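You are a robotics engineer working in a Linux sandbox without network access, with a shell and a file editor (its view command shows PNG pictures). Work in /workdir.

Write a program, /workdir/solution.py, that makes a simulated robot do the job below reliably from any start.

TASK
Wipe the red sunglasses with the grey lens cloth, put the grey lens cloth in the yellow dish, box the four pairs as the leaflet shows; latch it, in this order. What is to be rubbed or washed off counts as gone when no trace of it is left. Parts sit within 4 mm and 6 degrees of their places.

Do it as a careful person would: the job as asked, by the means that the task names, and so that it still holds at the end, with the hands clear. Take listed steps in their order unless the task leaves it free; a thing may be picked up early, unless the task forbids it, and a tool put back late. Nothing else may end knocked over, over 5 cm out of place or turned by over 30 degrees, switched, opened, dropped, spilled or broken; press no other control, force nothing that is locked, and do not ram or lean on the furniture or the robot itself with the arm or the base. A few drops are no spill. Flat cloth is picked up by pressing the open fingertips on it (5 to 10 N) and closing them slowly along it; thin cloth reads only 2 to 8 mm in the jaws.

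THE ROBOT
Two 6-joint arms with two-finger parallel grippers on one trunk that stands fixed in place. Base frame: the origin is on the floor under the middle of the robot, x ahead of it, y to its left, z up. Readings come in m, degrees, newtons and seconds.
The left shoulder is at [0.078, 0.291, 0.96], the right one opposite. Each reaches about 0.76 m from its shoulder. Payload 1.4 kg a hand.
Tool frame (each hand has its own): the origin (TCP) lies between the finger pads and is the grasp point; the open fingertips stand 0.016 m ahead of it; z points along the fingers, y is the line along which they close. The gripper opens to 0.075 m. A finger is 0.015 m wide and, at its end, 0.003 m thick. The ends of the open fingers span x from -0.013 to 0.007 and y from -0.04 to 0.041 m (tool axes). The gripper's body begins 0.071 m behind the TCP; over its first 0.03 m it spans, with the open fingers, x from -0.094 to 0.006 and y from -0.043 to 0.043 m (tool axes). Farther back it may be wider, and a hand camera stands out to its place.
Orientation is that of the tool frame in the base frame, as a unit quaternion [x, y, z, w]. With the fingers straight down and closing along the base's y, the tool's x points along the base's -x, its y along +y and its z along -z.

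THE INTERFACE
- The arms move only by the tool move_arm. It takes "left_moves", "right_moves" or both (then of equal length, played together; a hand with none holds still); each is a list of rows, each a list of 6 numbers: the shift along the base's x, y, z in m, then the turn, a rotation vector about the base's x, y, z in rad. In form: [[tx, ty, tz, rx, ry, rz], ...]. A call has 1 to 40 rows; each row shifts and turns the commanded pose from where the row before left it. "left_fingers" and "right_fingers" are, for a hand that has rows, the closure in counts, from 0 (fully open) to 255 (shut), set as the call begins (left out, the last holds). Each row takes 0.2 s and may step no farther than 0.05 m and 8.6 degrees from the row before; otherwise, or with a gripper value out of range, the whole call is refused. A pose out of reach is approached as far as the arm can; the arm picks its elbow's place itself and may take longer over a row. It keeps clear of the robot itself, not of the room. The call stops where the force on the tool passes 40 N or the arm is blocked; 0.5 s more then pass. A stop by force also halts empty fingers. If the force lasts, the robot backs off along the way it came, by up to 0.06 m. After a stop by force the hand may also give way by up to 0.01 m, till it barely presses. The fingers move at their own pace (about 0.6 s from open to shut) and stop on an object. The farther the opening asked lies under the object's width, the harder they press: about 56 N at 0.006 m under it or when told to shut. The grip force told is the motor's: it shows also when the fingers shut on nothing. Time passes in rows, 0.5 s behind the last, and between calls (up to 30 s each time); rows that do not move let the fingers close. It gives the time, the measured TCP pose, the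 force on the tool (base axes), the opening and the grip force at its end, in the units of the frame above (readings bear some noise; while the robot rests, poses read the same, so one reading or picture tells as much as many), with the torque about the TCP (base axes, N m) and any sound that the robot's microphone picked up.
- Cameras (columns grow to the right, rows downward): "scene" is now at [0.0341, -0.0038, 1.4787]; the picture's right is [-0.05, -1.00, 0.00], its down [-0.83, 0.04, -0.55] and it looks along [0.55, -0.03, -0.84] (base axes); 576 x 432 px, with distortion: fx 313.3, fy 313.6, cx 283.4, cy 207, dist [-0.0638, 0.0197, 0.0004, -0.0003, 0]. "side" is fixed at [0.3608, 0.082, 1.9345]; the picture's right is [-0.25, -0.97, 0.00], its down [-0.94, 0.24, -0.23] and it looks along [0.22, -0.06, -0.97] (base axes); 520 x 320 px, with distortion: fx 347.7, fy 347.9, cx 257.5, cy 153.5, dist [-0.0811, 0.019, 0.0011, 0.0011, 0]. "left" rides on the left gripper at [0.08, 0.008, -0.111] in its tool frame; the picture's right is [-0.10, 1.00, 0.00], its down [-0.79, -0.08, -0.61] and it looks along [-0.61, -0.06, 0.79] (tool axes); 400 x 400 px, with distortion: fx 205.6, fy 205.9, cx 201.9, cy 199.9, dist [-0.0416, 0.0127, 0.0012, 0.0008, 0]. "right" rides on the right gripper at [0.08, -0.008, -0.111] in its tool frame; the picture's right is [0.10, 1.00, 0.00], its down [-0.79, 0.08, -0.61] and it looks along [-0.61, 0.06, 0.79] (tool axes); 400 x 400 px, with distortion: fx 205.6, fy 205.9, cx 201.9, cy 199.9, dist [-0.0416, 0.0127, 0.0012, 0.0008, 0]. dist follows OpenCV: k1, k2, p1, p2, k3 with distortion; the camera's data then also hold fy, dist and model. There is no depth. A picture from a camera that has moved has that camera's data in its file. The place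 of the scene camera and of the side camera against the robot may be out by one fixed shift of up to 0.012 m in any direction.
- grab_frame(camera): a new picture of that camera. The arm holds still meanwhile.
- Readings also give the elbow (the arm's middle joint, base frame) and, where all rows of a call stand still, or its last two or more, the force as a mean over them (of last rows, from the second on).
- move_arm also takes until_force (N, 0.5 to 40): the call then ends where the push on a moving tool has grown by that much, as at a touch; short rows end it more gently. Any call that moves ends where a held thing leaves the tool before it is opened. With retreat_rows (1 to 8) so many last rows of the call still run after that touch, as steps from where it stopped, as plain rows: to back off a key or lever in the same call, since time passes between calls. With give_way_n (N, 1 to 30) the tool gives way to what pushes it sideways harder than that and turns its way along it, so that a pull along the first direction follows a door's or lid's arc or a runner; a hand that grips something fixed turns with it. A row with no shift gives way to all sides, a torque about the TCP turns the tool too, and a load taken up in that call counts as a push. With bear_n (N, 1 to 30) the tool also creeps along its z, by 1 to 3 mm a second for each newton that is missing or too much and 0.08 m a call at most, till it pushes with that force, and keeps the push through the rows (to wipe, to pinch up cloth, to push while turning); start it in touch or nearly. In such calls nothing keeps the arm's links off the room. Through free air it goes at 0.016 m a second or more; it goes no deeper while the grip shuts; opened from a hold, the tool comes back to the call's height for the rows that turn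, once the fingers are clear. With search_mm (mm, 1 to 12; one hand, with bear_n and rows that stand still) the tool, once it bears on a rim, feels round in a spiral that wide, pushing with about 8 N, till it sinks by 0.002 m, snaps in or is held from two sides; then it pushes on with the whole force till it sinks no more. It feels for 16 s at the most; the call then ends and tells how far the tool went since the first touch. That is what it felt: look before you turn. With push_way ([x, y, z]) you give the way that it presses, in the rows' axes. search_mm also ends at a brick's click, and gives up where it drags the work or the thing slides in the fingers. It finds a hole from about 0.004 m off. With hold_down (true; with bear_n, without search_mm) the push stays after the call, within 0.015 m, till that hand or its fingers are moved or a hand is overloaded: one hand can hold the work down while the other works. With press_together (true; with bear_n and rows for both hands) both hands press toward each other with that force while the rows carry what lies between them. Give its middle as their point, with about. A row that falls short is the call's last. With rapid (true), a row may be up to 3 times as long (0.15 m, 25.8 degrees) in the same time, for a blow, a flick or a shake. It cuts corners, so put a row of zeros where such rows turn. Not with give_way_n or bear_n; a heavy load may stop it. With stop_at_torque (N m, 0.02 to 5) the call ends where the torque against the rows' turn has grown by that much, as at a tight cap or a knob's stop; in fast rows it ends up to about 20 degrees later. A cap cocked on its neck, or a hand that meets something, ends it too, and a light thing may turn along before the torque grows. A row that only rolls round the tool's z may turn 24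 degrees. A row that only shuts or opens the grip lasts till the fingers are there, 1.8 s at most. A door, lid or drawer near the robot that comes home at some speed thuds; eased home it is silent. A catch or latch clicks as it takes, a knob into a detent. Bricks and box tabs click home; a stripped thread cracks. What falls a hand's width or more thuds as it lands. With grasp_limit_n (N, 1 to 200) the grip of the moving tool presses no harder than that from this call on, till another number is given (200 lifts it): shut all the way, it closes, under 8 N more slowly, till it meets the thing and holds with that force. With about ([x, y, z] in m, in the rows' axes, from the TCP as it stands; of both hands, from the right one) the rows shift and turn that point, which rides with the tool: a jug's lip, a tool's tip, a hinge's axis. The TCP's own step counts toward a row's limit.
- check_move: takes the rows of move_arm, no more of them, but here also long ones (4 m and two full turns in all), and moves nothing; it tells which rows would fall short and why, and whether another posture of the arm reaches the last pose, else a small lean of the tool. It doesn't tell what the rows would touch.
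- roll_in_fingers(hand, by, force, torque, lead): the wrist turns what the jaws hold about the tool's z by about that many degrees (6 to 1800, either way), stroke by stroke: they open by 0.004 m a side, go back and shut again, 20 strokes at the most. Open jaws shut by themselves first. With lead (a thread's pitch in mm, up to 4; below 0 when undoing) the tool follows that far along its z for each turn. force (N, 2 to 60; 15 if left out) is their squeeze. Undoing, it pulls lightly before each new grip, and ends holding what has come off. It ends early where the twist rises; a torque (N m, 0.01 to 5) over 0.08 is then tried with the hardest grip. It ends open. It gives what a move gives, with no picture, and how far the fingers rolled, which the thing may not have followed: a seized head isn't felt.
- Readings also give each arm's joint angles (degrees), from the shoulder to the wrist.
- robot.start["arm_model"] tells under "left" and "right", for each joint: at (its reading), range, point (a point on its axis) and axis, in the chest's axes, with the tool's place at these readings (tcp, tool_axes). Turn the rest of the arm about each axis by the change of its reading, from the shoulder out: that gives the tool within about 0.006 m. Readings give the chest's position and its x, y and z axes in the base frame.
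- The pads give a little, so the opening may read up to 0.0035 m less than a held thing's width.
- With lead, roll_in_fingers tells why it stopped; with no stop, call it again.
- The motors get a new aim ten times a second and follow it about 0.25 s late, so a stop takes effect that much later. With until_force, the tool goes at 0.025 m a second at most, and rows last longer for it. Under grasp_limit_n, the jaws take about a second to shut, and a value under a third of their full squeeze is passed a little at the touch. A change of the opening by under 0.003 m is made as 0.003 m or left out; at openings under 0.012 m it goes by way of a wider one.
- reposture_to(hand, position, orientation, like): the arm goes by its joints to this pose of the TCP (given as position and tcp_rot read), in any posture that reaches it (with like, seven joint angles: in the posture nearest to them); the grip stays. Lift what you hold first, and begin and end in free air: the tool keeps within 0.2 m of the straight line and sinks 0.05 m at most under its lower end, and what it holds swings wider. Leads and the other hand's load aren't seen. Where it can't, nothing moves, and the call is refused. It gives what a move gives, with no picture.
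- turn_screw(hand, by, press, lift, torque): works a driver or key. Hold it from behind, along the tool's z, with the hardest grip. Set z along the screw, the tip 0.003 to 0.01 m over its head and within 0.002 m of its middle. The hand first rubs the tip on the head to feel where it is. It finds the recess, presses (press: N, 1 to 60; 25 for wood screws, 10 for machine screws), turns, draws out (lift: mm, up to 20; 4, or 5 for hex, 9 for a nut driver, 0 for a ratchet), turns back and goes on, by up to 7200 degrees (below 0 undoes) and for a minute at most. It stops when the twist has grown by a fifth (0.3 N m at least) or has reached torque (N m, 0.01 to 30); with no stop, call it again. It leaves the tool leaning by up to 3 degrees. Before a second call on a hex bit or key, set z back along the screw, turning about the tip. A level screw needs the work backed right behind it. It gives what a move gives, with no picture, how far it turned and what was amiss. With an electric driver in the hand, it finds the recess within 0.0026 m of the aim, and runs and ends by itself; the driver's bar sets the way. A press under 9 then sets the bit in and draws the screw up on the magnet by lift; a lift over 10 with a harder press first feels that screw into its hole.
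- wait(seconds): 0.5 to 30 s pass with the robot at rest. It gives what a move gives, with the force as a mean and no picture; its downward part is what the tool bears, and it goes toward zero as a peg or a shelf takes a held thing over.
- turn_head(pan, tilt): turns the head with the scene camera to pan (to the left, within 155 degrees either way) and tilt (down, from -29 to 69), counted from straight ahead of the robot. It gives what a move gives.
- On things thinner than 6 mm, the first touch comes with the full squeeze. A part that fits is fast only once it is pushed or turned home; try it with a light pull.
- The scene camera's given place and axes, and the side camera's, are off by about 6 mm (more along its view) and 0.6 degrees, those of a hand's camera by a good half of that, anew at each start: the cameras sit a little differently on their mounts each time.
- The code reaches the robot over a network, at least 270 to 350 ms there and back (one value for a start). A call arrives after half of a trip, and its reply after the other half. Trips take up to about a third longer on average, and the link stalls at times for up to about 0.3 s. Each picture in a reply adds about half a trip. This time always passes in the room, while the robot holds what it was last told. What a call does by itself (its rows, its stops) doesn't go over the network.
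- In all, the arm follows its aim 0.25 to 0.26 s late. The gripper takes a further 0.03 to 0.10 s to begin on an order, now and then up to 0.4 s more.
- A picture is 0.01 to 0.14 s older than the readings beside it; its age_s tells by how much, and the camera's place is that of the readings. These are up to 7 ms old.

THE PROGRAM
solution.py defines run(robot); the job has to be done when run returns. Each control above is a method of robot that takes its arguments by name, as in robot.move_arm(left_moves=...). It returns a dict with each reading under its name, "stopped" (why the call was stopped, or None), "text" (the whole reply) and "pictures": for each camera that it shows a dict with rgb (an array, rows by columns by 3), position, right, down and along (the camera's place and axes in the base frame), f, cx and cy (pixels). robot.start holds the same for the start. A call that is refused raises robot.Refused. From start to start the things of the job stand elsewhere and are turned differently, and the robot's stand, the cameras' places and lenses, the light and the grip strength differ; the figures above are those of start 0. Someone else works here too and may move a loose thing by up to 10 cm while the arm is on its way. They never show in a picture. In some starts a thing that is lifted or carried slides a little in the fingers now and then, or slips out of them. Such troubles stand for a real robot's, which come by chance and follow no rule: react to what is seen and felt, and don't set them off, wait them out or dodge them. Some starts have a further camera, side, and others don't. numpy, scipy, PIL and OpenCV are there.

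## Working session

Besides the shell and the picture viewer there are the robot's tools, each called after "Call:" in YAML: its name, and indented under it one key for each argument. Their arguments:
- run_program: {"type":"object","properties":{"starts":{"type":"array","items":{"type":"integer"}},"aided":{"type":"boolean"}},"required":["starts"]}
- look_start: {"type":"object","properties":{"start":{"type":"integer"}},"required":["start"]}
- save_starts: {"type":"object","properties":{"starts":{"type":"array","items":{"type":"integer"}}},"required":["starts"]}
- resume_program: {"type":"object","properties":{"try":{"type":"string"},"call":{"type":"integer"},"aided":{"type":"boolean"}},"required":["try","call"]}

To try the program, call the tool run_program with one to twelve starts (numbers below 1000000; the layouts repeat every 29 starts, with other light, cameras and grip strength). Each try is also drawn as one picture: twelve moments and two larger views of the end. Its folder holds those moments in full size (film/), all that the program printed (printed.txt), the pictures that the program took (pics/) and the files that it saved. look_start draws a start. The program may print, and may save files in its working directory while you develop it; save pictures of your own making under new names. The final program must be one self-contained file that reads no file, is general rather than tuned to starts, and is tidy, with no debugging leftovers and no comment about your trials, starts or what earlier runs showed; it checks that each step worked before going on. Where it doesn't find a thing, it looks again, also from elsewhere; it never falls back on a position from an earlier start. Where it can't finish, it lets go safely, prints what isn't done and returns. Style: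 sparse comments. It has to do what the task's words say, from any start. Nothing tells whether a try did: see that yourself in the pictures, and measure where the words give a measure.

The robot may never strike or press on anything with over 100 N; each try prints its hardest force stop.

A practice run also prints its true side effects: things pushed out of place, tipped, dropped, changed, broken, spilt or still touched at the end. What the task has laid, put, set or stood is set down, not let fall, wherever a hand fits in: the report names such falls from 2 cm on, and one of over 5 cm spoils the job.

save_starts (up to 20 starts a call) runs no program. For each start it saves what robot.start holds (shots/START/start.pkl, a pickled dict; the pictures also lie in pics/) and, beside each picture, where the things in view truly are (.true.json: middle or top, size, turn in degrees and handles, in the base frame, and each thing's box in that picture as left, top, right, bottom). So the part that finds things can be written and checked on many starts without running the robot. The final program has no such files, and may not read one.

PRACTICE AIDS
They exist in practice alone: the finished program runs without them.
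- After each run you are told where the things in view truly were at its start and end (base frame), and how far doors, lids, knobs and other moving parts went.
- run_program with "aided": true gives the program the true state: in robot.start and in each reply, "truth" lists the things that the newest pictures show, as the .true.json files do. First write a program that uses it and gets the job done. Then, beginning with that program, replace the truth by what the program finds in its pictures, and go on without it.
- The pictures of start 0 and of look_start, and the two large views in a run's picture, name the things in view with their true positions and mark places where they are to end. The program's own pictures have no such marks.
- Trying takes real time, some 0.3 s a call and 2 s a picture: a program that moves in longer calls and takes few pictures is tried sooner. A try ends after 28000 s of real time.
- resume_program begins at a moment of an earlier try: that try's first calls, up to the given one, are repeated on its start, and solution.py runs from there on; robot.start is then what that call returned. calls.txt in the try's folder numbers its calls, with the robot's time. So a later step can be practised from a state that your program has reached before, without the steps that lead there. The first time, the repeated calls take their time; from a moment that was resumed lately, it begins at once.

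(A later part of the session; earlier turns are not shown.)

```bash
cd /workdir && cat src/d_scene.py src/e_pair.py
```

```text
class Scene:
    """Kalman filter over the box, the board under it and the errors of both arms."""

    def __init__(self, arms):
        self.arms, n = arms, len(arms[0].flaw)
        self.part = {arm.side: slice(7 + i * n, 7 + (i + 1) * n) for i, arm in enumerate(arms)}
        self.x, self.cov = np.zeros(7 + 2 * n), np.eye(7 + 2 * n)
        self.shut = False

    def assume(self, indices, values, spreads):
        self.x[indices] = values
        self.cov[indices, :] = self.cov[:, indices] = 0
        self.cov[indices, indices] = np.square(spreads)

    def doubt_box(self, length):
        self.cov[[0, 1, 3], [0, 1, 3]] += np.square([length, length, 6 * length])

    @property
    def box(self):
        return flat(self.x[:4])

    @property
    def board(self):
        return flat(self.x[[4, 5, 2, 6]])

    def update(self, arm, view):
        A = np.zeros((13, len(self.x)))
        A[:6, self.part[arm.side]] = arm.flaws(arm.q)
        A[6:, :7] = np.eye(7)
        mean = A @ self.x
        cov = A @ self.cov @ A.T + np.diag([0.0004] * 3 + [0.002] * 3 + [1e-5] * 7) ** 2
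        board = board_edges(apply(inv(self.board), view.pose[:3, 3]))
        box = shut_edges(apply(inv(self.box), view.pose[:3, 3])) if self.shut else BOX_EDGES
        blocks = np.array([[-0.095, -0.086, 0.002, 0.095, 0.086, 0.057]]) if self.shut else BOX_WALLS

        def camera(x):
            return displaced(arm.reading, x) @ arm.mount

        def world(x):
            return np.r_[moved(flat(x[6:10]), box), moved(flat(x[[10, 11, 8, 12]]), board)]

        def model(x):
            return moved(inv(camera(x)), world(x))

        def visible(x):
            T = inv(flat(x[6:10]))
            return in_sight(apply(T, world(x)[:, :3]), apply(T, camera(x)[:3, 3]), blocks)

        start = likeliest(view, model, mean, cov, visible(mean))
        fit = Fit(view, model, mean, cov, (8, 5, 3, 2), start, visible)
        gain = self.cov @ A.T @ np.linalg.inv(cov)
        good, shown = fit.good[:len(box)].sum(), fit.shown[:len(box)].sum()
        view.box_seen, view.box_missed = good >= 15 and good > 0.4 * shown, shown >= 30 and good <= 0.4 * shown
        if fit.count >= 15 and fit.share > 0.45 and not view.box_missed:
            self.x = self.x + gain @ (fit.x - mean)
            self.cov = self.cov - gain @ (cov - fit.cov) @ gain.T
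            view.pose = camera(fit.x)
            for each in self.arms:
                each.flaw = self.x[self.part[each.side]]
        else:
            view.pose = camera(mean)
        fit.edges, fit.surprise, fit.box = model(fit.x), fit.x - mean, (good, shown)  #D
        return fit  #D

    def register(self, view):
        """Corrects the place of a fixed camera by the box and the board that it shows."""
        board = board_edges(apply(inv(self.board), view.pose[:3, 3]))
        edges = np.r_[moved(self.box, BOX_EDGES), moved(self.board, board)]
        shown = in_sight(apply(inv(self.box), edges[:, :3]), apply(inv(self.box), view.pose[:3, 3]), BOX_WALLS)
        mean, cov, given = np.zeros(6), np.diag([0.01, 0.01, 0.012, 0.01, 0.01, 0.01]) ** 2, view.pose

        def model(x):
            return moved(inv(given @ nudge(x)), edges[shown])

        fit = Fit(view, model, mean, cov, (4, 3, 2), likeliest(view, model, mean, cov, True))
        view.pose = given @ nudge(fit.x)
        fit.edges = model(fit.x)  #D
        return fit


def mask(view, points):
    """Shuts out the part of the picture that these points, in the base frame, span."""
    points = apply(inv(view.pose), points)
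    if (points[:, 2] > 0.02).all():
        cv2.fillConvexPoly(view.free, cv2.convexHull(np.round(view.project(points)).astype(np.int32)), 0)


def corners(block):
    return np.array([[x, y, z] for x in block[0::3] for y in block[1::3] for z in block[2::3]])


def mask_gripper(view, mount, width):
    T = inv(mount)
    body = np.array([[x, y, z] for x in (-0.09, 0.01) for y in (-0.062, 0.062) for z in (-0.056, -0.09)])
    parts = [body] + [(np.r_[FINGER_BACK, FINGER_FIN] + [0, width / 2, 0]) * [1, s, 1] for s in (-1, 1)]
    for points in parts:
        hull = cv2.convexHull(np.round(view.project(apply(T, points))).astype(np.int32))
        cv2.fillConvexPoly(view.free, hull, 0)
    view.free[int(view.project(apply(T, [0, 0, -0.085]))[1]):] = 0
    view.free = cv2.erode(view.free, np.ones((5, 5), np.uint8))


def fit_mount(view, arm):
    """The camera's true place on the gripper, from the outline of the open fingers."""
    given, edges = inv(arm.reading) @ view.pose, finger_edges(arm.width)
    mean, cov = np.zeros(6), np.diag([0.0025, 0.0025, 0.004, 0.004, 0.004, 0.004]) ** 2

    def model(x):
        return moved(inv(given @ nudge(x)), edges)

    fit = Fit(view, model, mean, cov, (4, 3, 2), likeliest(view, model, mean, cov, True))
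    return given @ nudge(fit.x), fit.count


def tube(points, thick, tall):
    """Rows of middle, half span, half thickness and half height along a bent rod."""
    points = np.array(points, float)
    ones = np.ones(len(points) - 1)
    return np.c_[(points[1:] + points[:-1]) / 2, np.diff(points, axis=0) / 2, thick * ones, tall * ones] / 1000


def rim_line(shape, count=28):
    y0, z0, wide, high, square, skew, taper, flatten = shape["rim"]
    angle = np.linspace(0, 2 * np.pi, count + 1)
    c, s = np.cos(angle), np.sin(angle)
    r = (np.abs(c) ** (square + flatten * s) + np.abs(s) ** (square + flatten * s)) ** (-1 / (square + flatten * s))
    y, z = y0 + (wide + taper * r * s) * r * c + skew * r * s, z0 + high * r * s
    front, slope, bow, lean = shape["wrap"]
    return np.c_[front + slope * y / 50 + bow * (y / 50) ** 2 + lean * r * s, y, z]


def frame_tubes(shape, folds):
    """The front and both temples; folds are the angles of the temple on the -y and the +y side."""
    rim, (thick, brow) = rim_line(shape), shape["gauge"]
    gauge = thick + brow * np.clip((rim[1:, 2] + rim[:-1, 2] - 50) / 34, 0, 1)
    x, low, high, bar = shape["bridge"]
    rows = [tube(np.linspace([x, -7, z], [x, 7, z], 4), bar, bar) for z in (low, high)]
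    rows += [tube(rim * [1, s, 1], gauge, gauge) for s in (-1, 1)]
    hinge, bend, tip = np.reshape(shape["temple"], (3, 3))
    line = np.r_[np.linspace([4, 0, 0], bend, 17), np.linspace(bend, tip, 7)[1:]]
    for s, fold in zip((-1, 1), folds):
        rows.append(tube((hinge + line @ rot(-UP * fold).T) * [1, s, 1], np.r_[[1.1] * 16, [1.7] * 6], np.linspace(2.9, 1.8, 22)))
    return np.concatenate(rows)


def outline(tubes, T, tone):
    """The two edges that each tube shows to a camera in whose frame the tubes have the pose T."""
    along, size = unit(tubes[:, 3:6]), tubes[:, [6, 6, 7]]
    across = unit(np.cross(along, tubes[:, :3] - inv(T)[:3, 3]))
    out, tones = size * unit(size * across), np.tile(tone, (len(tubes), 1))
    return moved(T, np.r_[np.c_[tubes[:, :3] + out, along, -across, tones], np.c_[tubes[:, :3] - out, along, across, tones]])


def uncovered(view, edges, tubes, T):
    """Which edges have none of the tubes right beside them in the picture."""
    at = view.project(edges[:, :3])
    probe = at - 1.5 * unit(view.project(edges[:, :3] + 0.001 * edges[:, 6:9]) - at)
    a, b = (view.project(apply(T, tubes[:, :3] + s * tubes[:, 3:6])) for s in (-1, 1))
    sides = view.project(outline(tubes, T, UP)[:, :3]).reshape(2, -1, 2)
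    way = probe[:, None] - a
    s = np.clip((way * (b - a)).sum(-1) / (((b - a) ** 2).sum(-1) + 1e-9), 0, 1)
    distance = np.linalg.norm(way - s[..., None] * (b - a), axis=-1)
    return (distance > np.linalg.norm(sides[0] - sides[1], axis=1) / 2).all(1)


def stain(view, colour, size=31):
    """Where the picture is of this colour against its surroundings."""
    around = cv2.medianBlur(view.rgb.astype(np.uint8), size)
    level = np.log(view.rgb + 8) - np.log(around + 8.0)
    chroma = level[..., [0, 2]] - level[..., 1:2]
    if colour == "white":
        return (level.min(-1) > 0.1) & (level[..., 1] > 0.2) & (np.abs(chroma).max(-1) < 0.25)
    a, b = HUES[colour]
    return chroma @ [a, b] - 2 * np.abs(chroma @ [-b, a]) > 0.12


def scan(view, marks, centre, spans, step=0.008):
    """The level pose (x, y, z, yaw) near centre that lays coloured marks best on their colours, and its mean miss."""
    maps = {c: cv2.distanceTransform((~stain(view, c)).astype(np.uint8), cv2.DIST_L2, 3) for c in marks}
    T = inv(view.pose).astype(np.float32)

    def mesh(spans, step):
        axes = [np.arange(-span, span + 1e-6, pace) for span, pace in zip(spans, (step, step, 10 * step))]
        return np.stack(np.meshgrid(axes[0], axes[1], [0], axes[2]), -1).reshape(-1, 4)

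    def misses(poses, cap):
        total = []
        for colour, points in marks.items():
            spot = np.exp(1j * poses[:, 3:]) * (points[:, 0] + 1j * points[:, 1])
            world = np.stack([spot.real, spot.imag, 0 * spot.real + points[:, 2]], -1) + poses[:, None, :3]
            pixels = view.project(world.astype(np.float32) @ T[:3, :3].T + T[:3, 3])
            total.append(np.where(sample(view.free, pixels) > 0.99, np.minimum(sample(maps[colour], pixels) / cap, 1), 0.6))
        return np.concatenate(total, axis=1).mean(1)

    poses = np.array([centre])
    for spans, step, cap in ((spans, step, 8), ((step, step, 10 * step), step / 4, 3)):
        poses = (poses[:6, None] + mesh(spans, step)).reshape(-1, 4)
        cost = np.concatenate([misses(poses[i:i + 4000], cap) for i in range(0, len(poses), 4000)])
        poses = poses[np.argsort(cost)]
    return poses[0], cost.min()


def box_marks():
    return {colour: np.array([[x + 0.008, y, BOX_FLOOR] for y in np.linspace(-0.036, 0.036, 5)]
                             + [[x + dx, y, BOX_TOP] for dx in (-0.01, 0.01) for y in (-0.085, 0.085)])
            for colour, x in SLOTS.items()}


def find_dish(view, height):
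    """The middle of the yellow dish, if all of it shows."""
    r, g, b = np.moveaxis(view.rgb + 8, -1, 0)
    yellow = cv2.morphologyEx(((g > 1.7 * b) & (g > 0.8 * r) & (g < 1.1 * r)).astype(np.uint8), cv2.MORPH_OPEN, np.ones((3, 3)))
    for contour in sorted(cv2.findContours(yellow, cv2.RETR_EXTERNAL, cv2.CHAIN_APPROX_NONE)[0], key=cv2.contourArea)[::-1]:
        points = view.on_plane(contour[:, 0], height + 0.012)[:, :2].astype(np.float32)
        middle, size, _ = cv2.minAreaRect(points)
        if np.allclose(sorted(size), [0.16, 0.19], atol=0.03) and cv2.contourArea(points) > 0.02:
            return np.r_[middle, height]


def clasp_angle(view, box):
    """How far the clasp stands open, in degrees, if it shows."""
    def model(x):
        return moved(inv(view.pose) @ box @ shift(*x[:3]), clasp_edges(x[3]))

    cov = np.diag([0.0007, 0.001, 0.0007, 0.15]) ** 2
    fit = max((Fit(view, model, np.array([0, 0, 0, a]), cov, (5, 3, 2)) for a in np.arange(0, 1.6, 0.15)), key=lambda fit: fit.count)
    view.fit = fit; fit.edges = model(fit.x)  #D
    return np.degrees(fit.x[3]) if fit.count >= 14 else None


def lens_points(y, z):
    return np.stack([-0.009 + 0.012 * np.abs(y) + 1.68 * y * y, y, z], -1)


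def lens_map():
    """Points over the red pair's front, a millimetre apart, and which of them lie well inside the rims."""
    y, z = np.meshgrid(np.arange(-75, 76), np.arange(46))
    inside = np.zeros(y.shape, np.uint8)
    for s in (-1, 1):
        cv2.fillPoly(inside, [np.round(rim_line(SHAPES["red"])[:, 1:] * [s, 1] + [75, 0]).astype(np.int32)], 1)
    return lens_points(y / 1000, z / 1000), ndimage.distance_transform_edt(inside) > 4.5


class Pair:
    """A pair of sunglasses: where it stands or how it is held, and how far its temples are folded."""

    def __init__(self, colour):
        self.colour, self.shape = colour, SHAPES[colour]
        self.pose, self.home, self.in_hand, self.folds = None, None, None, np.zeros(2)
        self.bridge = np.array([self.shape["bridge"][0], 0, self.shape["bridge"][2]]) / 1000

    def tubes(self):
        return frame_tubes(self.shape, self.folds)

    def fit(self, view, guess, spreads, blocks=None):
        """Fits the pose, as a nudge about the bridge, and both folds."""
        centre, tone = pose(self.bridge), TONES[self.colour]
        mean, cov = np.r_[np.zeros(6), self.folds], np.diag(spreads) ** 2

        def place(x):
            return guess @ centre @ nudge(x) @ inv(centre)

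        def model(x):
            return outline(frame_tubes(self.shape, x[6:]), inv(view.pose) @ place(x), tone)

        def visible(x):
            edges = model(x)
            clear = uncovered(view, edges, frame_tubes(self.shape, x[6:]), inv(view.pose) @ place(x))
            if blocks is not None:
                T = inv(blocks) @ view.pose
                clear &= in_sight(apply(T, edges[:, :3]), T[:3, 3], BOX_WALLS)
            return clear

        fit = Fit(view, model, mean, cov, (6, 4, 3, 2), likeliest(view, model, mean, cov, visible(mean)), visible)
        fit.pose, fit.folds = place(fit.x), fit.x[6:]
        fit.edges = model(fit.x)  #D
        return fit
```

```bash
cd /workdir && cat src/f_job.py
```

```text
class Job:
    def __init__(self, robot):
        self.robot = robot
        self.left, self.right = self.arms = Arm(robot, "left"), Arm(robot, "right")
        self.left.other, self.right.other = self.right, self.left
        self.scene = Scene(self.arms)
        self.pairs = {colour: Pair(colour) for colour in ("green", "orange", "white", "red")}

    def picture(self, camera):
        return View(self.robot.grab_frame(camera=camera)["pictures"][camera])

    def look(self, arm, update=True):
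        view = self.picture(arm.side)
        mask_gripper(view, arm.mount, arm.width)
        view.pose = arm.tcp @ arm.mount
        if update:
            fit = self.scene.update(arm, view)
            show(self, view, fit, 'scene')  #D
        return view

    def vantage(self, arm, target, distance, yaw=0.0, pitch=0):
        """The steepest pose in reach from which the hand's camera sees the target beside its fingers."""
        for lean in range(pitch, 70, 3):
            goal = hand(target, yaw, lean) @ pose(-np.array([0.08, 0, -0.111]) - distance * np.array([-0.28, 0, 0.96]))
            q, miss = arm.solve(goal, READY)
            if miss < 0.001 and q[2] > np.radians(50) and q[3] < np.radians(78):
                return goal
        raise Failed("the %s hand can't look at %s" % (arm.side, np.round(target, 2)))

    def park(self, arm):
        arm.go(hand([0.28, arm.sign * 0.36, 0.97]), speed=0.2, hold=4)

    def survey(self):
        for arm in self.arms:
            self.park(arm)
        place, miss = scan(self.picture("scene"), box_marks(), [0.48, 0, 0.75, 0], [0.16, 0.28, 0.56])
        P('box scan', place, miss)  #D
        self.scene.assume([0, 1, 2, 3], place, [0.012, 0.012, 0.012, 0.03])
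        self.scene.assume([4, 5, 6], place[[0, 1, 3]], [0.012, 0.012, 0.03])
        for arm in self.arms:
            s, shots = arm.sign, []
            for goal in (hand([0, s * 0.05, 0.15], -s * 20, 25), hand([-0.01, 0, 0.10], -s * 90, 30)):
                arm.go(self.scene.box @ goal, hold=5)
                view = self.picture(arm.side)
                shots.append(fit_mount(view, arm))
                P('mount', shots[-1][1], mm(shots[-1][0][:3, 3]))  #D
                arm.mount = max(shots, key=lambda shot: shot[1])[0]
                mask_gripper(view, arm.mount, arm.width)
                fit = self.scene.update(arm, view)
                show(self, view, fit, 'scene')  #D
            self.sweep(arm)

    def spot(self, pair, view, side):
        centre = self.scene.x[:4] + [-0.05, side * 0.29, 0, 0]
        place, miss = scan(view, {pair.colour: pair.tubes()[::2, :3]}, centre, [0.12, 0.2, 0.64])
        fit = pair.fit(view, flat(place), LYING)
        show(self, view, fit, 'spot %s %.2f' % (pair.colour, miss), pair)  #D
        if fit.share > 0.45 and fit.count > 50:
            pair.pose = fit.pose

    def sweep(self, arm):
        arm.go(self.scene.box @ hand([-0.05, arm.sign * 0.28, 0.15], 0, 3), hold=5)
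        view = self.look(arm)
        for block in ([-BOX_X, -BOX_Y, 0, BOX_X, BOX_Y, BOX_TOP], BOX_WALLS[-1]):
            mask(view, apply(self.scene.box, corners(block)))
        for pair in self.pairs.values():
            if pair.pose is None:
                self.spot(pair, view, arm.sign)

    def take(self, pair):
        arm = self.left if apply(inv(self.scene.box), pair.pose[:3, 3])[1] > 0 else self.right
        s = arm.sign
        grasp = hand(pair.bridge + [0, s * 0.006, 0.003], -s * 90, 30)
        arm.go(self.vantage(arm, apply(pair.pose, [0.03, 0, 0.03]), 0.2), hold=5, width=OPEN)
        view = self.look(arm)
        fit = pair.fit(view, flat([*pair.pose[:2, 3], self.scene.x[2], rotvec(pair.pose)[2]]), LYING)
        show(self, view, fit, 'near', pair)  #D
        pair.pose = fit.pose
        arm.go(shift(z=0.07) @ pair.pose @ grasp, shift(z=0.03) @ pair.pose @ grasp, width=0.03)
        arm.go(pair.pose @ grasp, within=0.0015, speed=0.06)
        P('grasp err', err(fit.pose @ grasp, arm.tcp))  #D
        arm.grip(0, hold=6, grasp_limit_n=25)
        P('width', arm.width)  #D
        pair.in_hand, pair.home, arm.held = inv(arm.tcp) @ fit.pose, fit.pose, pair
        arm.go(shift(z=0.06) @ arm.tcp, speed=0.08)
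        self.check_hold(arm, HELD)
        return arm

    def check_hold(self, arm, spreads):
        pair, view = arm.held, self.look(arm)
        fit = pair.fit(view, view.pose @ inv(arm.mount) @ pair.in_hand, spreads, self.scene.box)
        in_hand = arm.mount @ inv(view.pose) @ fit.pose
        show(self, view, fit, 'held', pair)  #D
        P('   in hand change', err(inv(pair.in_hand), inv(in_hand)))  #D
        pair.in_hand = in_hand

    def inspect(self, pusher, pair, spreads):
        holder = pusher.other
        view = self.look(pusher, False)
        fit = pair.fit(view, pair.pose, spreads)
        show(self, view, fit, 'inspect', pair)  #D
        P('    ', err(pair.pose, fit.pose))  #D
        pair.pose, pair.folds = fit.pose, fit.folds

    def fold(self, holder):
        pair, pusher, s = holder.held, holder.other, holder.sign
        holder.go(hand([0.34, s * 0.15, 1.0], -s * 80, 45, -s * 20), hand([0.30, -s * 0.01, 1.12], -s * 92, 90, -s * 83), hold=5)
        pair.pose = holder.tcp @ pair.in_hand
        lean = turn("x", -s * 42) @ turn("y", -10) @ turn("z", 180)
        hinge = np.array(pair.shape["temple"][:3]) / 1000

        def at(side, degrees, back=0.0, off=0.0):
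            p = (hinge + rot(-UP * np.radians(degrees)) @ [0.047, 0.008 + off, -0.004]) * [1, side, 1]
            spin = side * (80 - 0.45 * degrees if side == s else 20 - 0.22 * degrees)
            return pair.pose @ pose(p) @ lean @ turn("z", spin) @ shift(z=-back)

        watch = pair.pose @ shift(0.085, 0, 0.03) @ lean @ shift(z=-0.08)
        pusher.go(watch @ shift(z=-0.06), watch, hold=5, width=0)
        self.inspect(pusher, pair, [0.005] * 3 + [0.05] * 5)
        for k, side, shut in ((1, 1, 88), (0, -1, 84)):
            pusher.go(at(side, 0, 0.07, 0.02), at(side, 0, 0, 0.02), speed=0.1)
            pusher.go(*(at(side, a) for a in np.linspace(0, shut + 5, 8)), speed=0.06)
            P('pushed', err(at(side, shut + 5), pusher.tcp), pusher.force, holder.force)  #D
            pusher.go(at(side, shut, 0, 0.02), at(side, shut, 0.07, 0.03), watch, speed=0.1, hold=5)
            pair.folds[k] = np.radians(shut)
            self.inspect(pusher, pair, [0.003] * 3 + [0.04] * 3 + [0.1, 0.1])
        pusher.go(watch @ shift(z=-0.06), hand([0.28, -s * 0.36, 0.97]), speed=0.2)

    def least_tilt(self, arm, goal):
        """The least forward tilt of a pair in its slot with which the arm reaches and its wrist clears the lid."""
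        lid = inv(self.scene.box @ LID_PIVOT @ turn("y", 10))
        for tilt in range(25):
            q, miss = arm.solve(goal(tilt), np.radians([30, 50, 70, 40, 60, arm.sign * 50]))
            if miss < 0.001 and q[2] > np.radians(45) and apply(lid @ goal(tilt), arm.bulge(q))[:, 0].max() < -0.011:
                return tilt
        raise Failed("a slot is out of reach")

    def stow(self, arm):
        pair, s = arm.held, arm.sign

        def above(height, tilt):
            foot = shift(SLOTS[pair.colour] - 0.0025 + FOOT, 0, BOX_FLOOR + height)
            return self.scene.box @ foot @ turn("y", -tilt) @ shift(-FOOT) @ inv(pair.in_hand)

        tilt = self.least_tilt(arm, lambda tilt: above(0, tilt))
        P('tilt', tilt)  #D
        arm.go(hand([0.32, s * 0.08, 1.02], -s * 90, 55, -s * 30), self.scene.box @ shift(-0.02, s * 0.17, 0.09) @ inv(pair.in_hand), hold=5)
        self.check_hold(arm, SLIPPED)
        arm.go(above(0.07, tilt + 4), above(0.035, tilt + 2), hold=5)
        self.look(arm)
        arm.go(above(0.012, tilt), speed=0.05, within=0.002, hold=4)
        self.look(arm)
        arm.go(above(0.003, tilt), speed=0.03, within=0.0012)
        P('above', err(above(0.003, tilt), arm.tcp))  #D
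        arm.go(above(-0.001, tilt), speed=0.02)
        self.picture(arm.side)  #D
        P('down', err(above(0, tilt), arm.tcp), truth(self, pair.colour))  #D
        arm.grip(arm.width + 0.009, hold=4)
        pair.pose, arm.held = above(0, 0) @ pair.in_hand, None
        if tilt > 6:
            arm.go(displaced(arm.tcp, [0.0006 * tilt, 0, 0.002, 0, -0.004 * tilt, 0]), speed=0.02)
        arm.go(displaced(arm.tcp, [0, 0, 0.05, 0, -0.05, 0]), speed=0.05, hold=0)
        arm.go(self.vantage(arm, apply(pair.pose, pair.bridge), 0.19, -s * 15), width=OPEN, hold=5)
        view = self.look(arm)
        fit = pair.fit(view, pair.pose, [0.003, 0.003, 0.001, 0.01, 0.08, 0.04, 0.03, 0.03], self.scene.box)
        show(self, view, fit, 'stowed', pair)  #D

    def reaching(self, arm, point):
        """The steepest pose with the fingertips at a point far out on the desk."""
        x, y = point[:2] - arm.points[0, :2]
        return hand(point, np.degrees(np.arctan2(y, x)), max(28, (np.hypot(x, y) - 0.492) * 245)) @ TIP

    def pinch(self, arm, point):
        goal = self.reaching(arm, point)
        arm.go(shift(z=0.025) @ goal, width=0.024, within=0.004, speed=0.1)
        arm.go(goal, speed=0.05, learn=False)
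        arm.push([-0.7, 0, -5])
        P('pinch', err(goal, arm.tcp), arm.force)  #D
        arm.grip(0.013, hold=1)
        arm.grip(0, hold=3, grasp_limit_n=200)
        P('   width', arm.width)  #D
        arm.go(raised(goal, 0.11 if arm.width > CLOTH else 0.03), speed=0.05, learn=False)
        return arm.width > CLOTH

    def fetch_cloth(self):
        arm = self.right
        for k, (x, y) in enumerate(((0, 0), (0.03, -0.02), (-0.04, 0), (-0.04, -0.04))):
            point = apply(self.scene.board, [BOARD_X + 0.118 + x, -BOX_Y - 0.077 + y, -0.002])
            if k == 0:
                arm.go(shift(x=-0.04) @ raised(self.reaching(arm, point), 0.1), hold=0, width=0.024)
            if self.pinch(arm, point):
                arm.go(hand([0.40, -0.25, 1.03], 20, 25))
                return
        raise Failed("no cloth was felt")

    def over_lens(self, y, z, height, pitch=18):
        return self.pairs["red"].pose @ pose(lens_points(y, z)) @ turn("y", -90) @ hand(UP * height, 0, pitch) @ TIP

    def rub(self, side, strokes):
        pair, wiper, holder = self.pairs["red"], self.right, self.left
        in_hand = inv(holder.tcp) @ pair.pose
        L0 = holder.tcp  #D
        wiper.go(self.over_lens(side * 0.04, 0.032, 0.04), hold=0)
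        wiper.go(*(self.over_lens(side * y, z, -0.006) for y, z in [(0.04, 0.025), *strokes]), speed=0.04, hold=0, learn=False)
        P('rub', side, mm(apply(inv(pair.pose) @ wiper.tcp, [.002, 0, .014])), err(L0, holder.tcp), wiper.width, holder.width)  #D
        wiper.go(self.over_lens(side * 0.04, 0.02, 0.035), speed=0.06, hold=0, learn=False)
        pair.pose = holder.tcp @ in_hand

    def smudged(self):
        """The sides whose lens stays bright somewhere in every view, though the dark hand is mirrored all over it."""
        pair, wiper = self.pairs["red"], self.right
        (points, inside), layers = lens_map(), []
        across = np.array([-0.072, -0.044, -0.016, 0.016, 0.044, 0.072])
        for y, z, pitch in [(y, 0.032, 14) for y in across] + [(-y, 0.046, 3) for y in across]:
            wiper.go(self.over_lens(y, z, 0.024, pitch))
            view = self.look(wiper, False)
            fit = pair.fit(view, pair.pose, [0.003] * 3 + [0.03] * 5)
            layers.append(sample(view.rgb, view.project(apply(inv(view.pose) @ fit.pose, points))))
        pickle.dump(layers, open('layers%d.pkl' % self.robot.n, 'wb'))  #D
        return []

    def wipe(self):
        pair, wiper, holder = self.pairs["red"], self.right, self.left
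        self.fetch_cloth()
        self.take(pair)
        holder.go(hand([0.38, 0.13, 0.98], -85, 40, 25), hand([0.34, 0.03, 1.0], -80, 68, 85), hold=5)
        pair.pose = holder.tcp @ pair.in_hand
        wiper.go(self.over_lens(0, 0.02, 0.12), hold=0)
        for strokes in (ALONG, ACROSS):
            wiper.go(self.over_lens(0, 0.04, 0.06), hold=5)
            self.inspect(wiper, pair, [0.005] * 3 + [0.05] * 5)
            if strokes is ALONG: self.smudged()  #D
            for side in (1, -1):
                self.rub(side, strokes)
        self.smudged()
        wiper.go(self.over_lens(0, 0.02, 0.13), hand([0.34, -0.2, 1.05], 60, 45))
        holder.go(hand([0.38, 0.13, 0.98], -85, 40, 25), hold=0)
        self.put_back(holder)

    def put_back(self, arm):
        pair = arm.held
        arm.go(shift(z=0.06) @ pair.home @ inv(pair.in_hand), hold=5)
        self.check_hold(arm, HELD)
        arm.go(shift(z=0.006) @ pair.home @ inv(pair.in_hand), within=0.002, speed=0.05)
        arm.go(shift(z=-0.001) @ pair.home @ inv(pair.in_hand), speed=0.02)
        pair.pose, arm.held = pair.home, None
        arm.grip(0.02, hold=4)
        arm.go(shift(z=0.07) @ arm.tcp, speed=0.08, hold=0)

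    def hand_over(self):
        giver, taker, tip = self.right, self.left, np.array([0.34, 0, 1.1])
        taker.go(hand(tip + [0, 0.13, -0.04], -85, 78), width=OPEN)
        giver.go(hand(tip, 85, 80) @ TIP, within=0.003)
        for offset in ([0, 0.018, -0.045], [0, 0.03, -0.055], [0, 0.005, -0.05], [0, 0.04, -0.025]):
            taker.go(hand(tip + offset, -85, 78), speed=0.08, within=0.003)
            taker.grip(0, hold=5, grasp_limit_n=200)
            P('handover', offset, taker.width, giver.width)  #D
            if CLOTH < taker.width < 0.004:
                giver.grip(0.02)
                giver.go(giver.tcp @ shift(z=-0.09), speed=0.08)
                self.park(giver)
                return
            taker.grip(OPEN)
        raise Failed("the cloth didn't pass from hand to hand")

    def put_cloth_away(self):
        arm = self.left
        self.hand_over()
        arm.go(hand([0.30, 0.34, 1.0], -10, 20))
        view = self.picture("scene")
        fit = self.scene.register(view)
        show(self, view, fit, 'register')  #D
        dish = find_dish(view, self.scene.x[2])
        P('dish', dish, arm.width)  #D
        arm.go(shift(-0.06, 0.0, 0) @ raised(self.reaching(arm, dish), 0.16), hold=5)
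        P('dish', find_dish(self.look(arm), self.scene.x[2]))  #D
        goal = self.reaching(arm, dish + 0.01 * UP)
        arm.go(raised(goal, 0.1), goal, speed=0.05)
        P('laid', err(goal, arm.tcp), arm.width)  #D
        arm.grip(0.04, hold=5)
        arm.go(shift(x=-0.02) @ raised(goal, 0.12), speed=0.06)
        arm.grip(0, hold=4)
        P('after', arm.width)  #D
        self.park(arm)

    def shut_lid(self):
        arm = self.left if self.scene.x[1] < -0.025 else self.right
        s, width = arm.sign, 0.058

        def at(degrees, depth):
            lid = self.scene.box @ LID_PIVOT @ turn("y", degrees)
            goal = hand(apply(lid, [-0.15, s * BOX_Y, 0]), -s * np.interp(degrees, [0, 40], [54, 62]), np.interp(degrees, [20, 70], [60, 78]))
            x, y, _ = s * lid[:3, 2] @ goal[:3, :3]
            return goal @ turn("z", -np.degrees(np.arctan2(x, y))) @ shift(-0.002, s * width / 2, depth - 0.016)

        arm.go(at(92, -0.03), width=width, hold=5)
        arm.go(at(92, 0.05), speed=0.05, within=0.003)
        arm.go(at(75, 0.046), at(60, 0.04), at(45, 0.03), at(22, 0.02), at(12, 0.015), at(4, 0.01), speed=0.05, learn=False)
        arm.go(at(1.5, 0.002), shift(y=s * 0.02) @ at(1.5, 0), speed=0.01, learn=False)
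        arm.go(at(10, -0.05))
        self.park(arm)
        self.scene.shut = True

    def latch(self):
        arm = self.left
        s = arm.sign

        def at(degrees):
            return self.scene.box @ hand(apply(CLASP_PIVOT @ turn("y", degrees), [-0.004, 0, -0.025]), 0, 22, -s * 90) @ TIP

        for overshoot in (6, 12, 20, None):
            arm.go(self.scene.box @ hand([-0.115, s * 0.015, 0.085], 0, 22, -s * 90), width=0, hold=5)
            self.scene.doubt_box(0.004)
            view = self.look(arm)
            angle = clasp_angle(view, self.scene.box)
            show(self, view, view.fit, 'clasp'); P(angle, lidtruth(self))  #D
            if angle is not None and angle < 4:
                return
            if overshoot is None:
                raise Failed("the clasp isn't shut")
            arm.go(shift(z=0.008) @ at(90), speed=0.05, within=0.002)
            arm.go(*(at(a) for a in np.linspace(80, -overshoot, 7)), speed=0.025, learn=False, hold=4)
            arm.go(shift(-0.02, 0, 0.015) @ at(0), speed=0.05, hold=0)


def raised(goal, height):
    """A far pose lifted, and leaned so that it stays in reach."""
    return shift(-0.14 * height, 0, height) @ goal @ turn("y", -110 * height)


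CLOTH = 0.0006
ALONG = np.array([(20, 33), (64, 33), (64, 24), (20, 24), (22, 16), (64, 16), (62, 8), (28, 8)]) / 1000
ACROSS = np.array([(21, 34), (25, 9), (34, 7), (32, 35), (43, 35), (43, 7), (54, 7), (54, 35), (64, 33), (64, 9)]) / 1000
LYING = [0.004, 0.004, 0.0005, 0.003, 0.003, 0.04, 0.03, 0.03]
HELD = [0.002, 0.002, 0.002, 0.04, 0.06, 0.03, 0.03, 0.03]
SLIPPED = [0.0005, 0.002, 0.002, 0.05, 0.006, 0.01, 0.03, 0.03]
TIP = shift(-0.002, 0, -0.014)
FOOT = -0.004
READY = np.radians([20, 40, 80, 40, 90, 0])
```

```bash
cd /workdir && cat src/dev.py exp/full.py tools/lib.py tools/up.py tools/layers.py tools/clasp.py; ls tools exp runs
```

```text
import pickle, time, os, copy, traceback
np.set_printoptions(precision=4, suppress=True, linewidth=200)
_OUT = open('out.txt', 'w')
def P(*a): print(*a, file=_OUT, flush=True)
def mm(v): return (np.asarray(v) * 1000).round(1)
def err(A, B):
    e = gap(A, B); return '%s mm %s deg' % (mm(e[:3]), np.degrees(e[3:]).round(1))
class Spy:
    def __init__(s, r, n0=0):
        s.r = r; s.start = r.start; s.Refused = r.Refused; s.n = n0; s.log = [dict(r.start, n=n0, call='start')]; s.truth = {}; s.job = None
        s.see(r.start)
        if 'left_position' not in s.start: s.start = dict(s.start, **s.wait(seconds=0.5))
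        if 'arm_model' not in s.start: s.start = dict(s.start, arm_model=pickle.load(open('/workdir/shots/0/start.pkl', 'rb'))['arm_model'])
    def see(s, r):
        for t in r.get('truth') or []: s.truth[t['name']] = dict(t, n=s.n)
    def __getattr__(s, name):
        if name.startswith('_'): raise AttributeError(name)
        def f(**k):
            r = getattr(s.r, name)(**k); s.n += 1
            s.log.append(dict(r, n=s.n, call=name, args=k)); s.see(r)
            for c, p in (r.get('pictures') or {}).items():
                cv2.imwrite('p%04d_%s.png' % (s.n, c), p['rgb'][:, :, ::-1]); p['n'] = s.n
            ex = [l for l in r['text'].split('\n') if l and not l.startswith(('left_', 'right_', 'chest', 'head', 'clock')) and 'joints allow' not in l]
            if name != 'grab_frame' and (ex or r.get('stopped')): P('   !', s.n, name, r.get('stopped'), *ex)
            return r
        return f
    def __reduce__(s): return (int, ())
    def dump(s): pickle.dump(s.log, open('log.pkl', 'wb'))
class _Pk(pickle.Pickler):
    def persistent_id(s, o):
        if isinstance(o, type) and _G.get(o.__name__) is o and o.__module__ == _Pk.__module__: return o.__name__
class _Up(pickle.Unpickler):
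    def persistent_load(s, n): return _G[n]
_G = globals()
def keep(spy, obj, name):
    _Pk(open('state_%s.pkl' % name, 'wb')).dump((spy.n, obj)); P('== state', name, 'call', spy.n)
def show(job, view, fit, tag, pair=None):
    r = job.robot; s = 2
    im = cv2.resize(np.clip(view.rgb, 0, 255).astype(np.uint8)[:, :, ::-1], None, fx=s, fy=s, interpolation=cv2.INTER_CUBIC)
    im = (255 * (im / 255.) ** .7).astype(np.uint8)
    for (u, v), g, sh in zip(view.project(fit.edges[:, :3]), fit.good, fit.shown):
        if sh: cv2.circle(im, (int((u + .5) * s), int((v + .5) * s)), 1, (0, 255, 0) if g else (255, 0, 255), -1)
    cv2.imwrite('f%04d_%s.jpg' % (r.n, '_'.join(tag.split()[:2])), im)
    o = '%d %s %d/%.2f' % (r.n, tag, fit.count, fit.share)
    if hasattr(fit, 'surprise'): o += ' box %d/%d' % fit.box + ' surprise %s %s box %s' % (mm(fit.surprise[:3]), np.degrees(fit.surprise[3:6]).round(1), job.scene.x[:4])
    if pair:
        T = inv(job.scene.box) @ fit.pose
        o += ' %s rel box %s %s folds %s' % (pair.colour, mm(T[:3, 3]), np.degrees(rotvec(T)).round(1), np.degrees(fit.folds).round())
        o += ' | ' + truth(job, pair.colour)
    P(o)
def truth(job, c):
    t = job.robot.truth; g = t.get(c + ' sunglasses'); b = t.get('sunglasses box')
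    if not g or not b: return ''
    return 'TRUE(%d) %s yaw %.1f tilt %s folds %s' % (g['n'] - job.robot.n, mm(np.array(g['centre']) - b['centre'] + [0, 0, .016]), g['yaw'] + 90, g['tilt'], [(t.get('%s sunglasses %s temple' % (c, k)) or {}).get('now') for k in ('left', 'right')])
def resume(robot, path):
    n, job = _Up(open('/workdir/runs/' + path, 'rb')).load(); r = Spy(robot, n)
    job.robot = job.left.robot = job.right.robot = r
    return r, job
def lidtruth(job):
    t = job.robot.truth; n = job.robot.n
    return ' '.join('%s(%d) %s' % (k.split()[-1], t[k]['n'] - n, t[k].get('now', (t[k]['centre'], t[k].get('yaw'), t[k].get('tilt')))) for k in ('sunglasses box lid', 'brass clasp', 'sunglasses box', 'padded display board') if k in t)
def run(robot):
    r=Spy(robot)
    try:
        J=Job(r); J.survey(); J.park(J.left); keep(r,J,'surveyed')
        J.wipe(); keep(r,J,'wiped'); J.put_cloth_away(); keep(r,J,'dished')
        for p in J.pairs.values():
            A=J.take(p); J.fold(A); keep(r,J,'folded_'+p.colour); J.stow(A); J.park(A)
            keep(r,J,'stowed_'+p.colour)
        J.shut_lid(); keep(r,J,'shut'); J.latch(); J.park(J.left)
        J.picture('scene')
    except Exception: P(traceback.format_exc())
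    finally: r.dump()
import sys,pickle,json,glob
sys.path.insert(0,'/workdir/tools')
for _f in sorted(glob.glob('/workdir/src/?_*.py')): exec(compile(open(_f).read(),_f,'exec'))
from up import grid
np.set_printoptions(precision=4,suppress=True,linewidth=200)
def mm(v): return (np.asarray(v)*1000).round(1)
def fmt(e): return '%s mm %s deg'%(mm(e[:3]),np.degrees(e[3:6]).round(2))
class Fake:
    def __init__(s,start):
        s.start=start
        if 'arm_model' not in start: s.start=dict(start,arm_model=pickle.load(open('/workdir/shots/0/start.pkl','rb'))['arm_model'])
def frames(run):
    log=pickle.load(open(f'/workdir/runs/{run}/log.pkl','rb')); last=None; truth={}
    for e in log:
        if 'left_position' in e: last=e
        for t in e.get('truth') or []: truth[t['name']]=dict(t,n=e['n'])
        for c,p in (e.get('pictures') or {}).items():
            yield dict(n=e['n'],cam=c,pic=p,read=last,start=log[0],truth=dict(truth))
def canvas(rgb,s=2,g=0.7):
    im=cv2.resize(np.clip(rgb,0,255).astype(np.uint8)[:,:,::-1],None,fx=s,fy=s,interpolation=cv2.INTER_CUBIC)
    return (255*(im/255.)**g).astype(np.uint8)
def dots(im,uv,s=2,col=(0,255,0),r=0):
    for u,v in np.reshape(uv,(-1,2)):
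        if np.isfinite(u+v) and abs(u)+abs(v)<1e4: cv2.circle(im,(int((u+.5)*s),int((v+.5)*s)),r,col,-1)
class U(pickle.Unpickler):
    def persistent_load(s,n): return globals()[n]
def state(path): return U(open('/workdir/runs/'+path,'rb')).load()[1]
import sys,cv2,numpy as np
# up.py out scale gamma [crop x0,y0,x1,y1] cols files...
def load(f,scale=2,gamma=1.0,crop=None):
    im=cv2.imread(f)
    if crop: im=im[crop[1]:crop[3],crop[0]:crop[2]]
    im=cv2.resize(im,None,fx=scale,fy=scale,interpolation=cv2.INTER_CUBIC)
    return (255*(im/255.)**gamma).astype(np.uint8)
def grid(ims,cols,labels=None):
    h=max(i.shape[0] for i in ims); w=max(i.shape[1] for i in ims)
    rows=(len(ims)+cols-1)//cols
    out=np.zeros((h*rows,w*cols,3),np.uint8)
    for k,i in enumerate(ims):
        r,c=divmod(k,cols); out[r*h:r*h+i.shape[0],c*w:c*w+i.shape[1]]=i
        if labels: cv2.putText(out,str(labels[k]),(c*w+3,r*h+14),0,0.5,(0,255,255),1)
    return out
if __name__=='__main__':
    out,scale,gamma,crop,cols=sys.argv[1:6]
    crop=None if crop=='-' else [int(x) for x in crop.split(',')]
    fs=sys.argv[6:]
    cv2.imwrite(out,grid([load(f,float(scale),float(gamma),crop) for f in fs],int(cols),[ '/'.join(x for x in f.split('/') if x not in('pics','shots','tries'))[-28:] for f in fs]))
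from lib import *
pts,inside=lens_map(); rows=[]
for run in sys.argv[1:]:
    fs=sorted(glob.glob(f'runs/{run}/layers*.pkl'),key=lambda f:int(f.split('layers')[1][:-4])); row=[]
    for f in (fs[0],fs[-1]):
        L=np.array(pickle.load(open(f,'rb'))); m=L.min(0); g=m[...,1]
        rim=np.percentile(np.median(L,0)[...,0]-np.median(L,0)[...,1],95)
        print(f,'rim %.0f'%rim,[np.percentile(g[inside&(pts[...,1]*s>0)],[20,50,90,97,99.5]).round() for s in(-1,1)])
        im=canvas((m*2*np.where(inside,1,.6)[...,None])[::-1],4,.7); row.append(im)
    rows.append(np.concatenate(row,1))
cv2.imwrite('/tmp/b.png',np.concatenate(rows,0))
from lib import *
J=state('029_start13/state_shut.pkl'); ims=[]
for run,n,a in(('030_start13',188,88.6),('030_start13',207,0),('029_start13',188,88.6),('029_start13',183,88.6)):
    f=[f for f in frames(run) if f['n']==n][0]; A=getattr(J,f['cam']); A.read(f['read']); v=View(f['pic']); v.pose=A.tcp@A.mount
    im=canvas(v.rgb,4); T=inv(v.pose)@J.scene.box
    pts=[np.linspace([x,-.088,z],[x,.088,z],30) for x in(-.0965,.0965) for z in(0,.059)]+[np.linspace([-.0965,y,z],[.0965,y,z],30) for y in(-.088,.088) for z in(0,.059)]
    dots(im,v.project(apply(T,np.concatenate(pts))),4,r=1)
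    C=T@shift(-.0974,0,.0402)@turn('y',a)
    dots(im,v.project(apply(C,[[-.002,y,z] for y in(-.012,.012) for z in(0,-.015,-.03)])),4,(0,0,255),2)
    ims.append(im[0:900,400:1300])
cv2.imwrite('/tmp/a.png',cv2.resize(grid(ims,2),None,fx=.8,fy=.8,interpolation=cv2.INTER_AREA))
exp:
ctl.py
data2.py
full.py
map.py
pick.py
t1.py
t2.py
t3.py
t4.py
t5.py
t6.py
t7.py
t8.py
t9.py

runs:
003_start1
004_start16
005_start13
006_start13
007_start13
008_start13
009_start13
010_start13
011_start13
012_start11
012_start13
013_start13
014_start13
015_start13
016_start0
016_start1
016_start2
017_start13
018_start13
019_start13
020_start13
021_start13
022_start13
023_start13
024_start13
025_start13
026_start13
027_start13
028_start13
029_start13
030_start13
031_start13
032_start13
033_start13
034_start13
035_start13
036_start0
036_start10
036_start12
036_start3

tools:
boxcal.py
boxcal2.py
cam.py
clasp.py
findtest.py
fingercal.py
gl0.py
glfit.py
jerr.py
kin.py
kincal.py
lag.py
lagfit.py
layers.py
lib.py
lidik.py
meet.py
meet2.py
prints.py
replay.py
scenetest.py
truths.py
up.py
```

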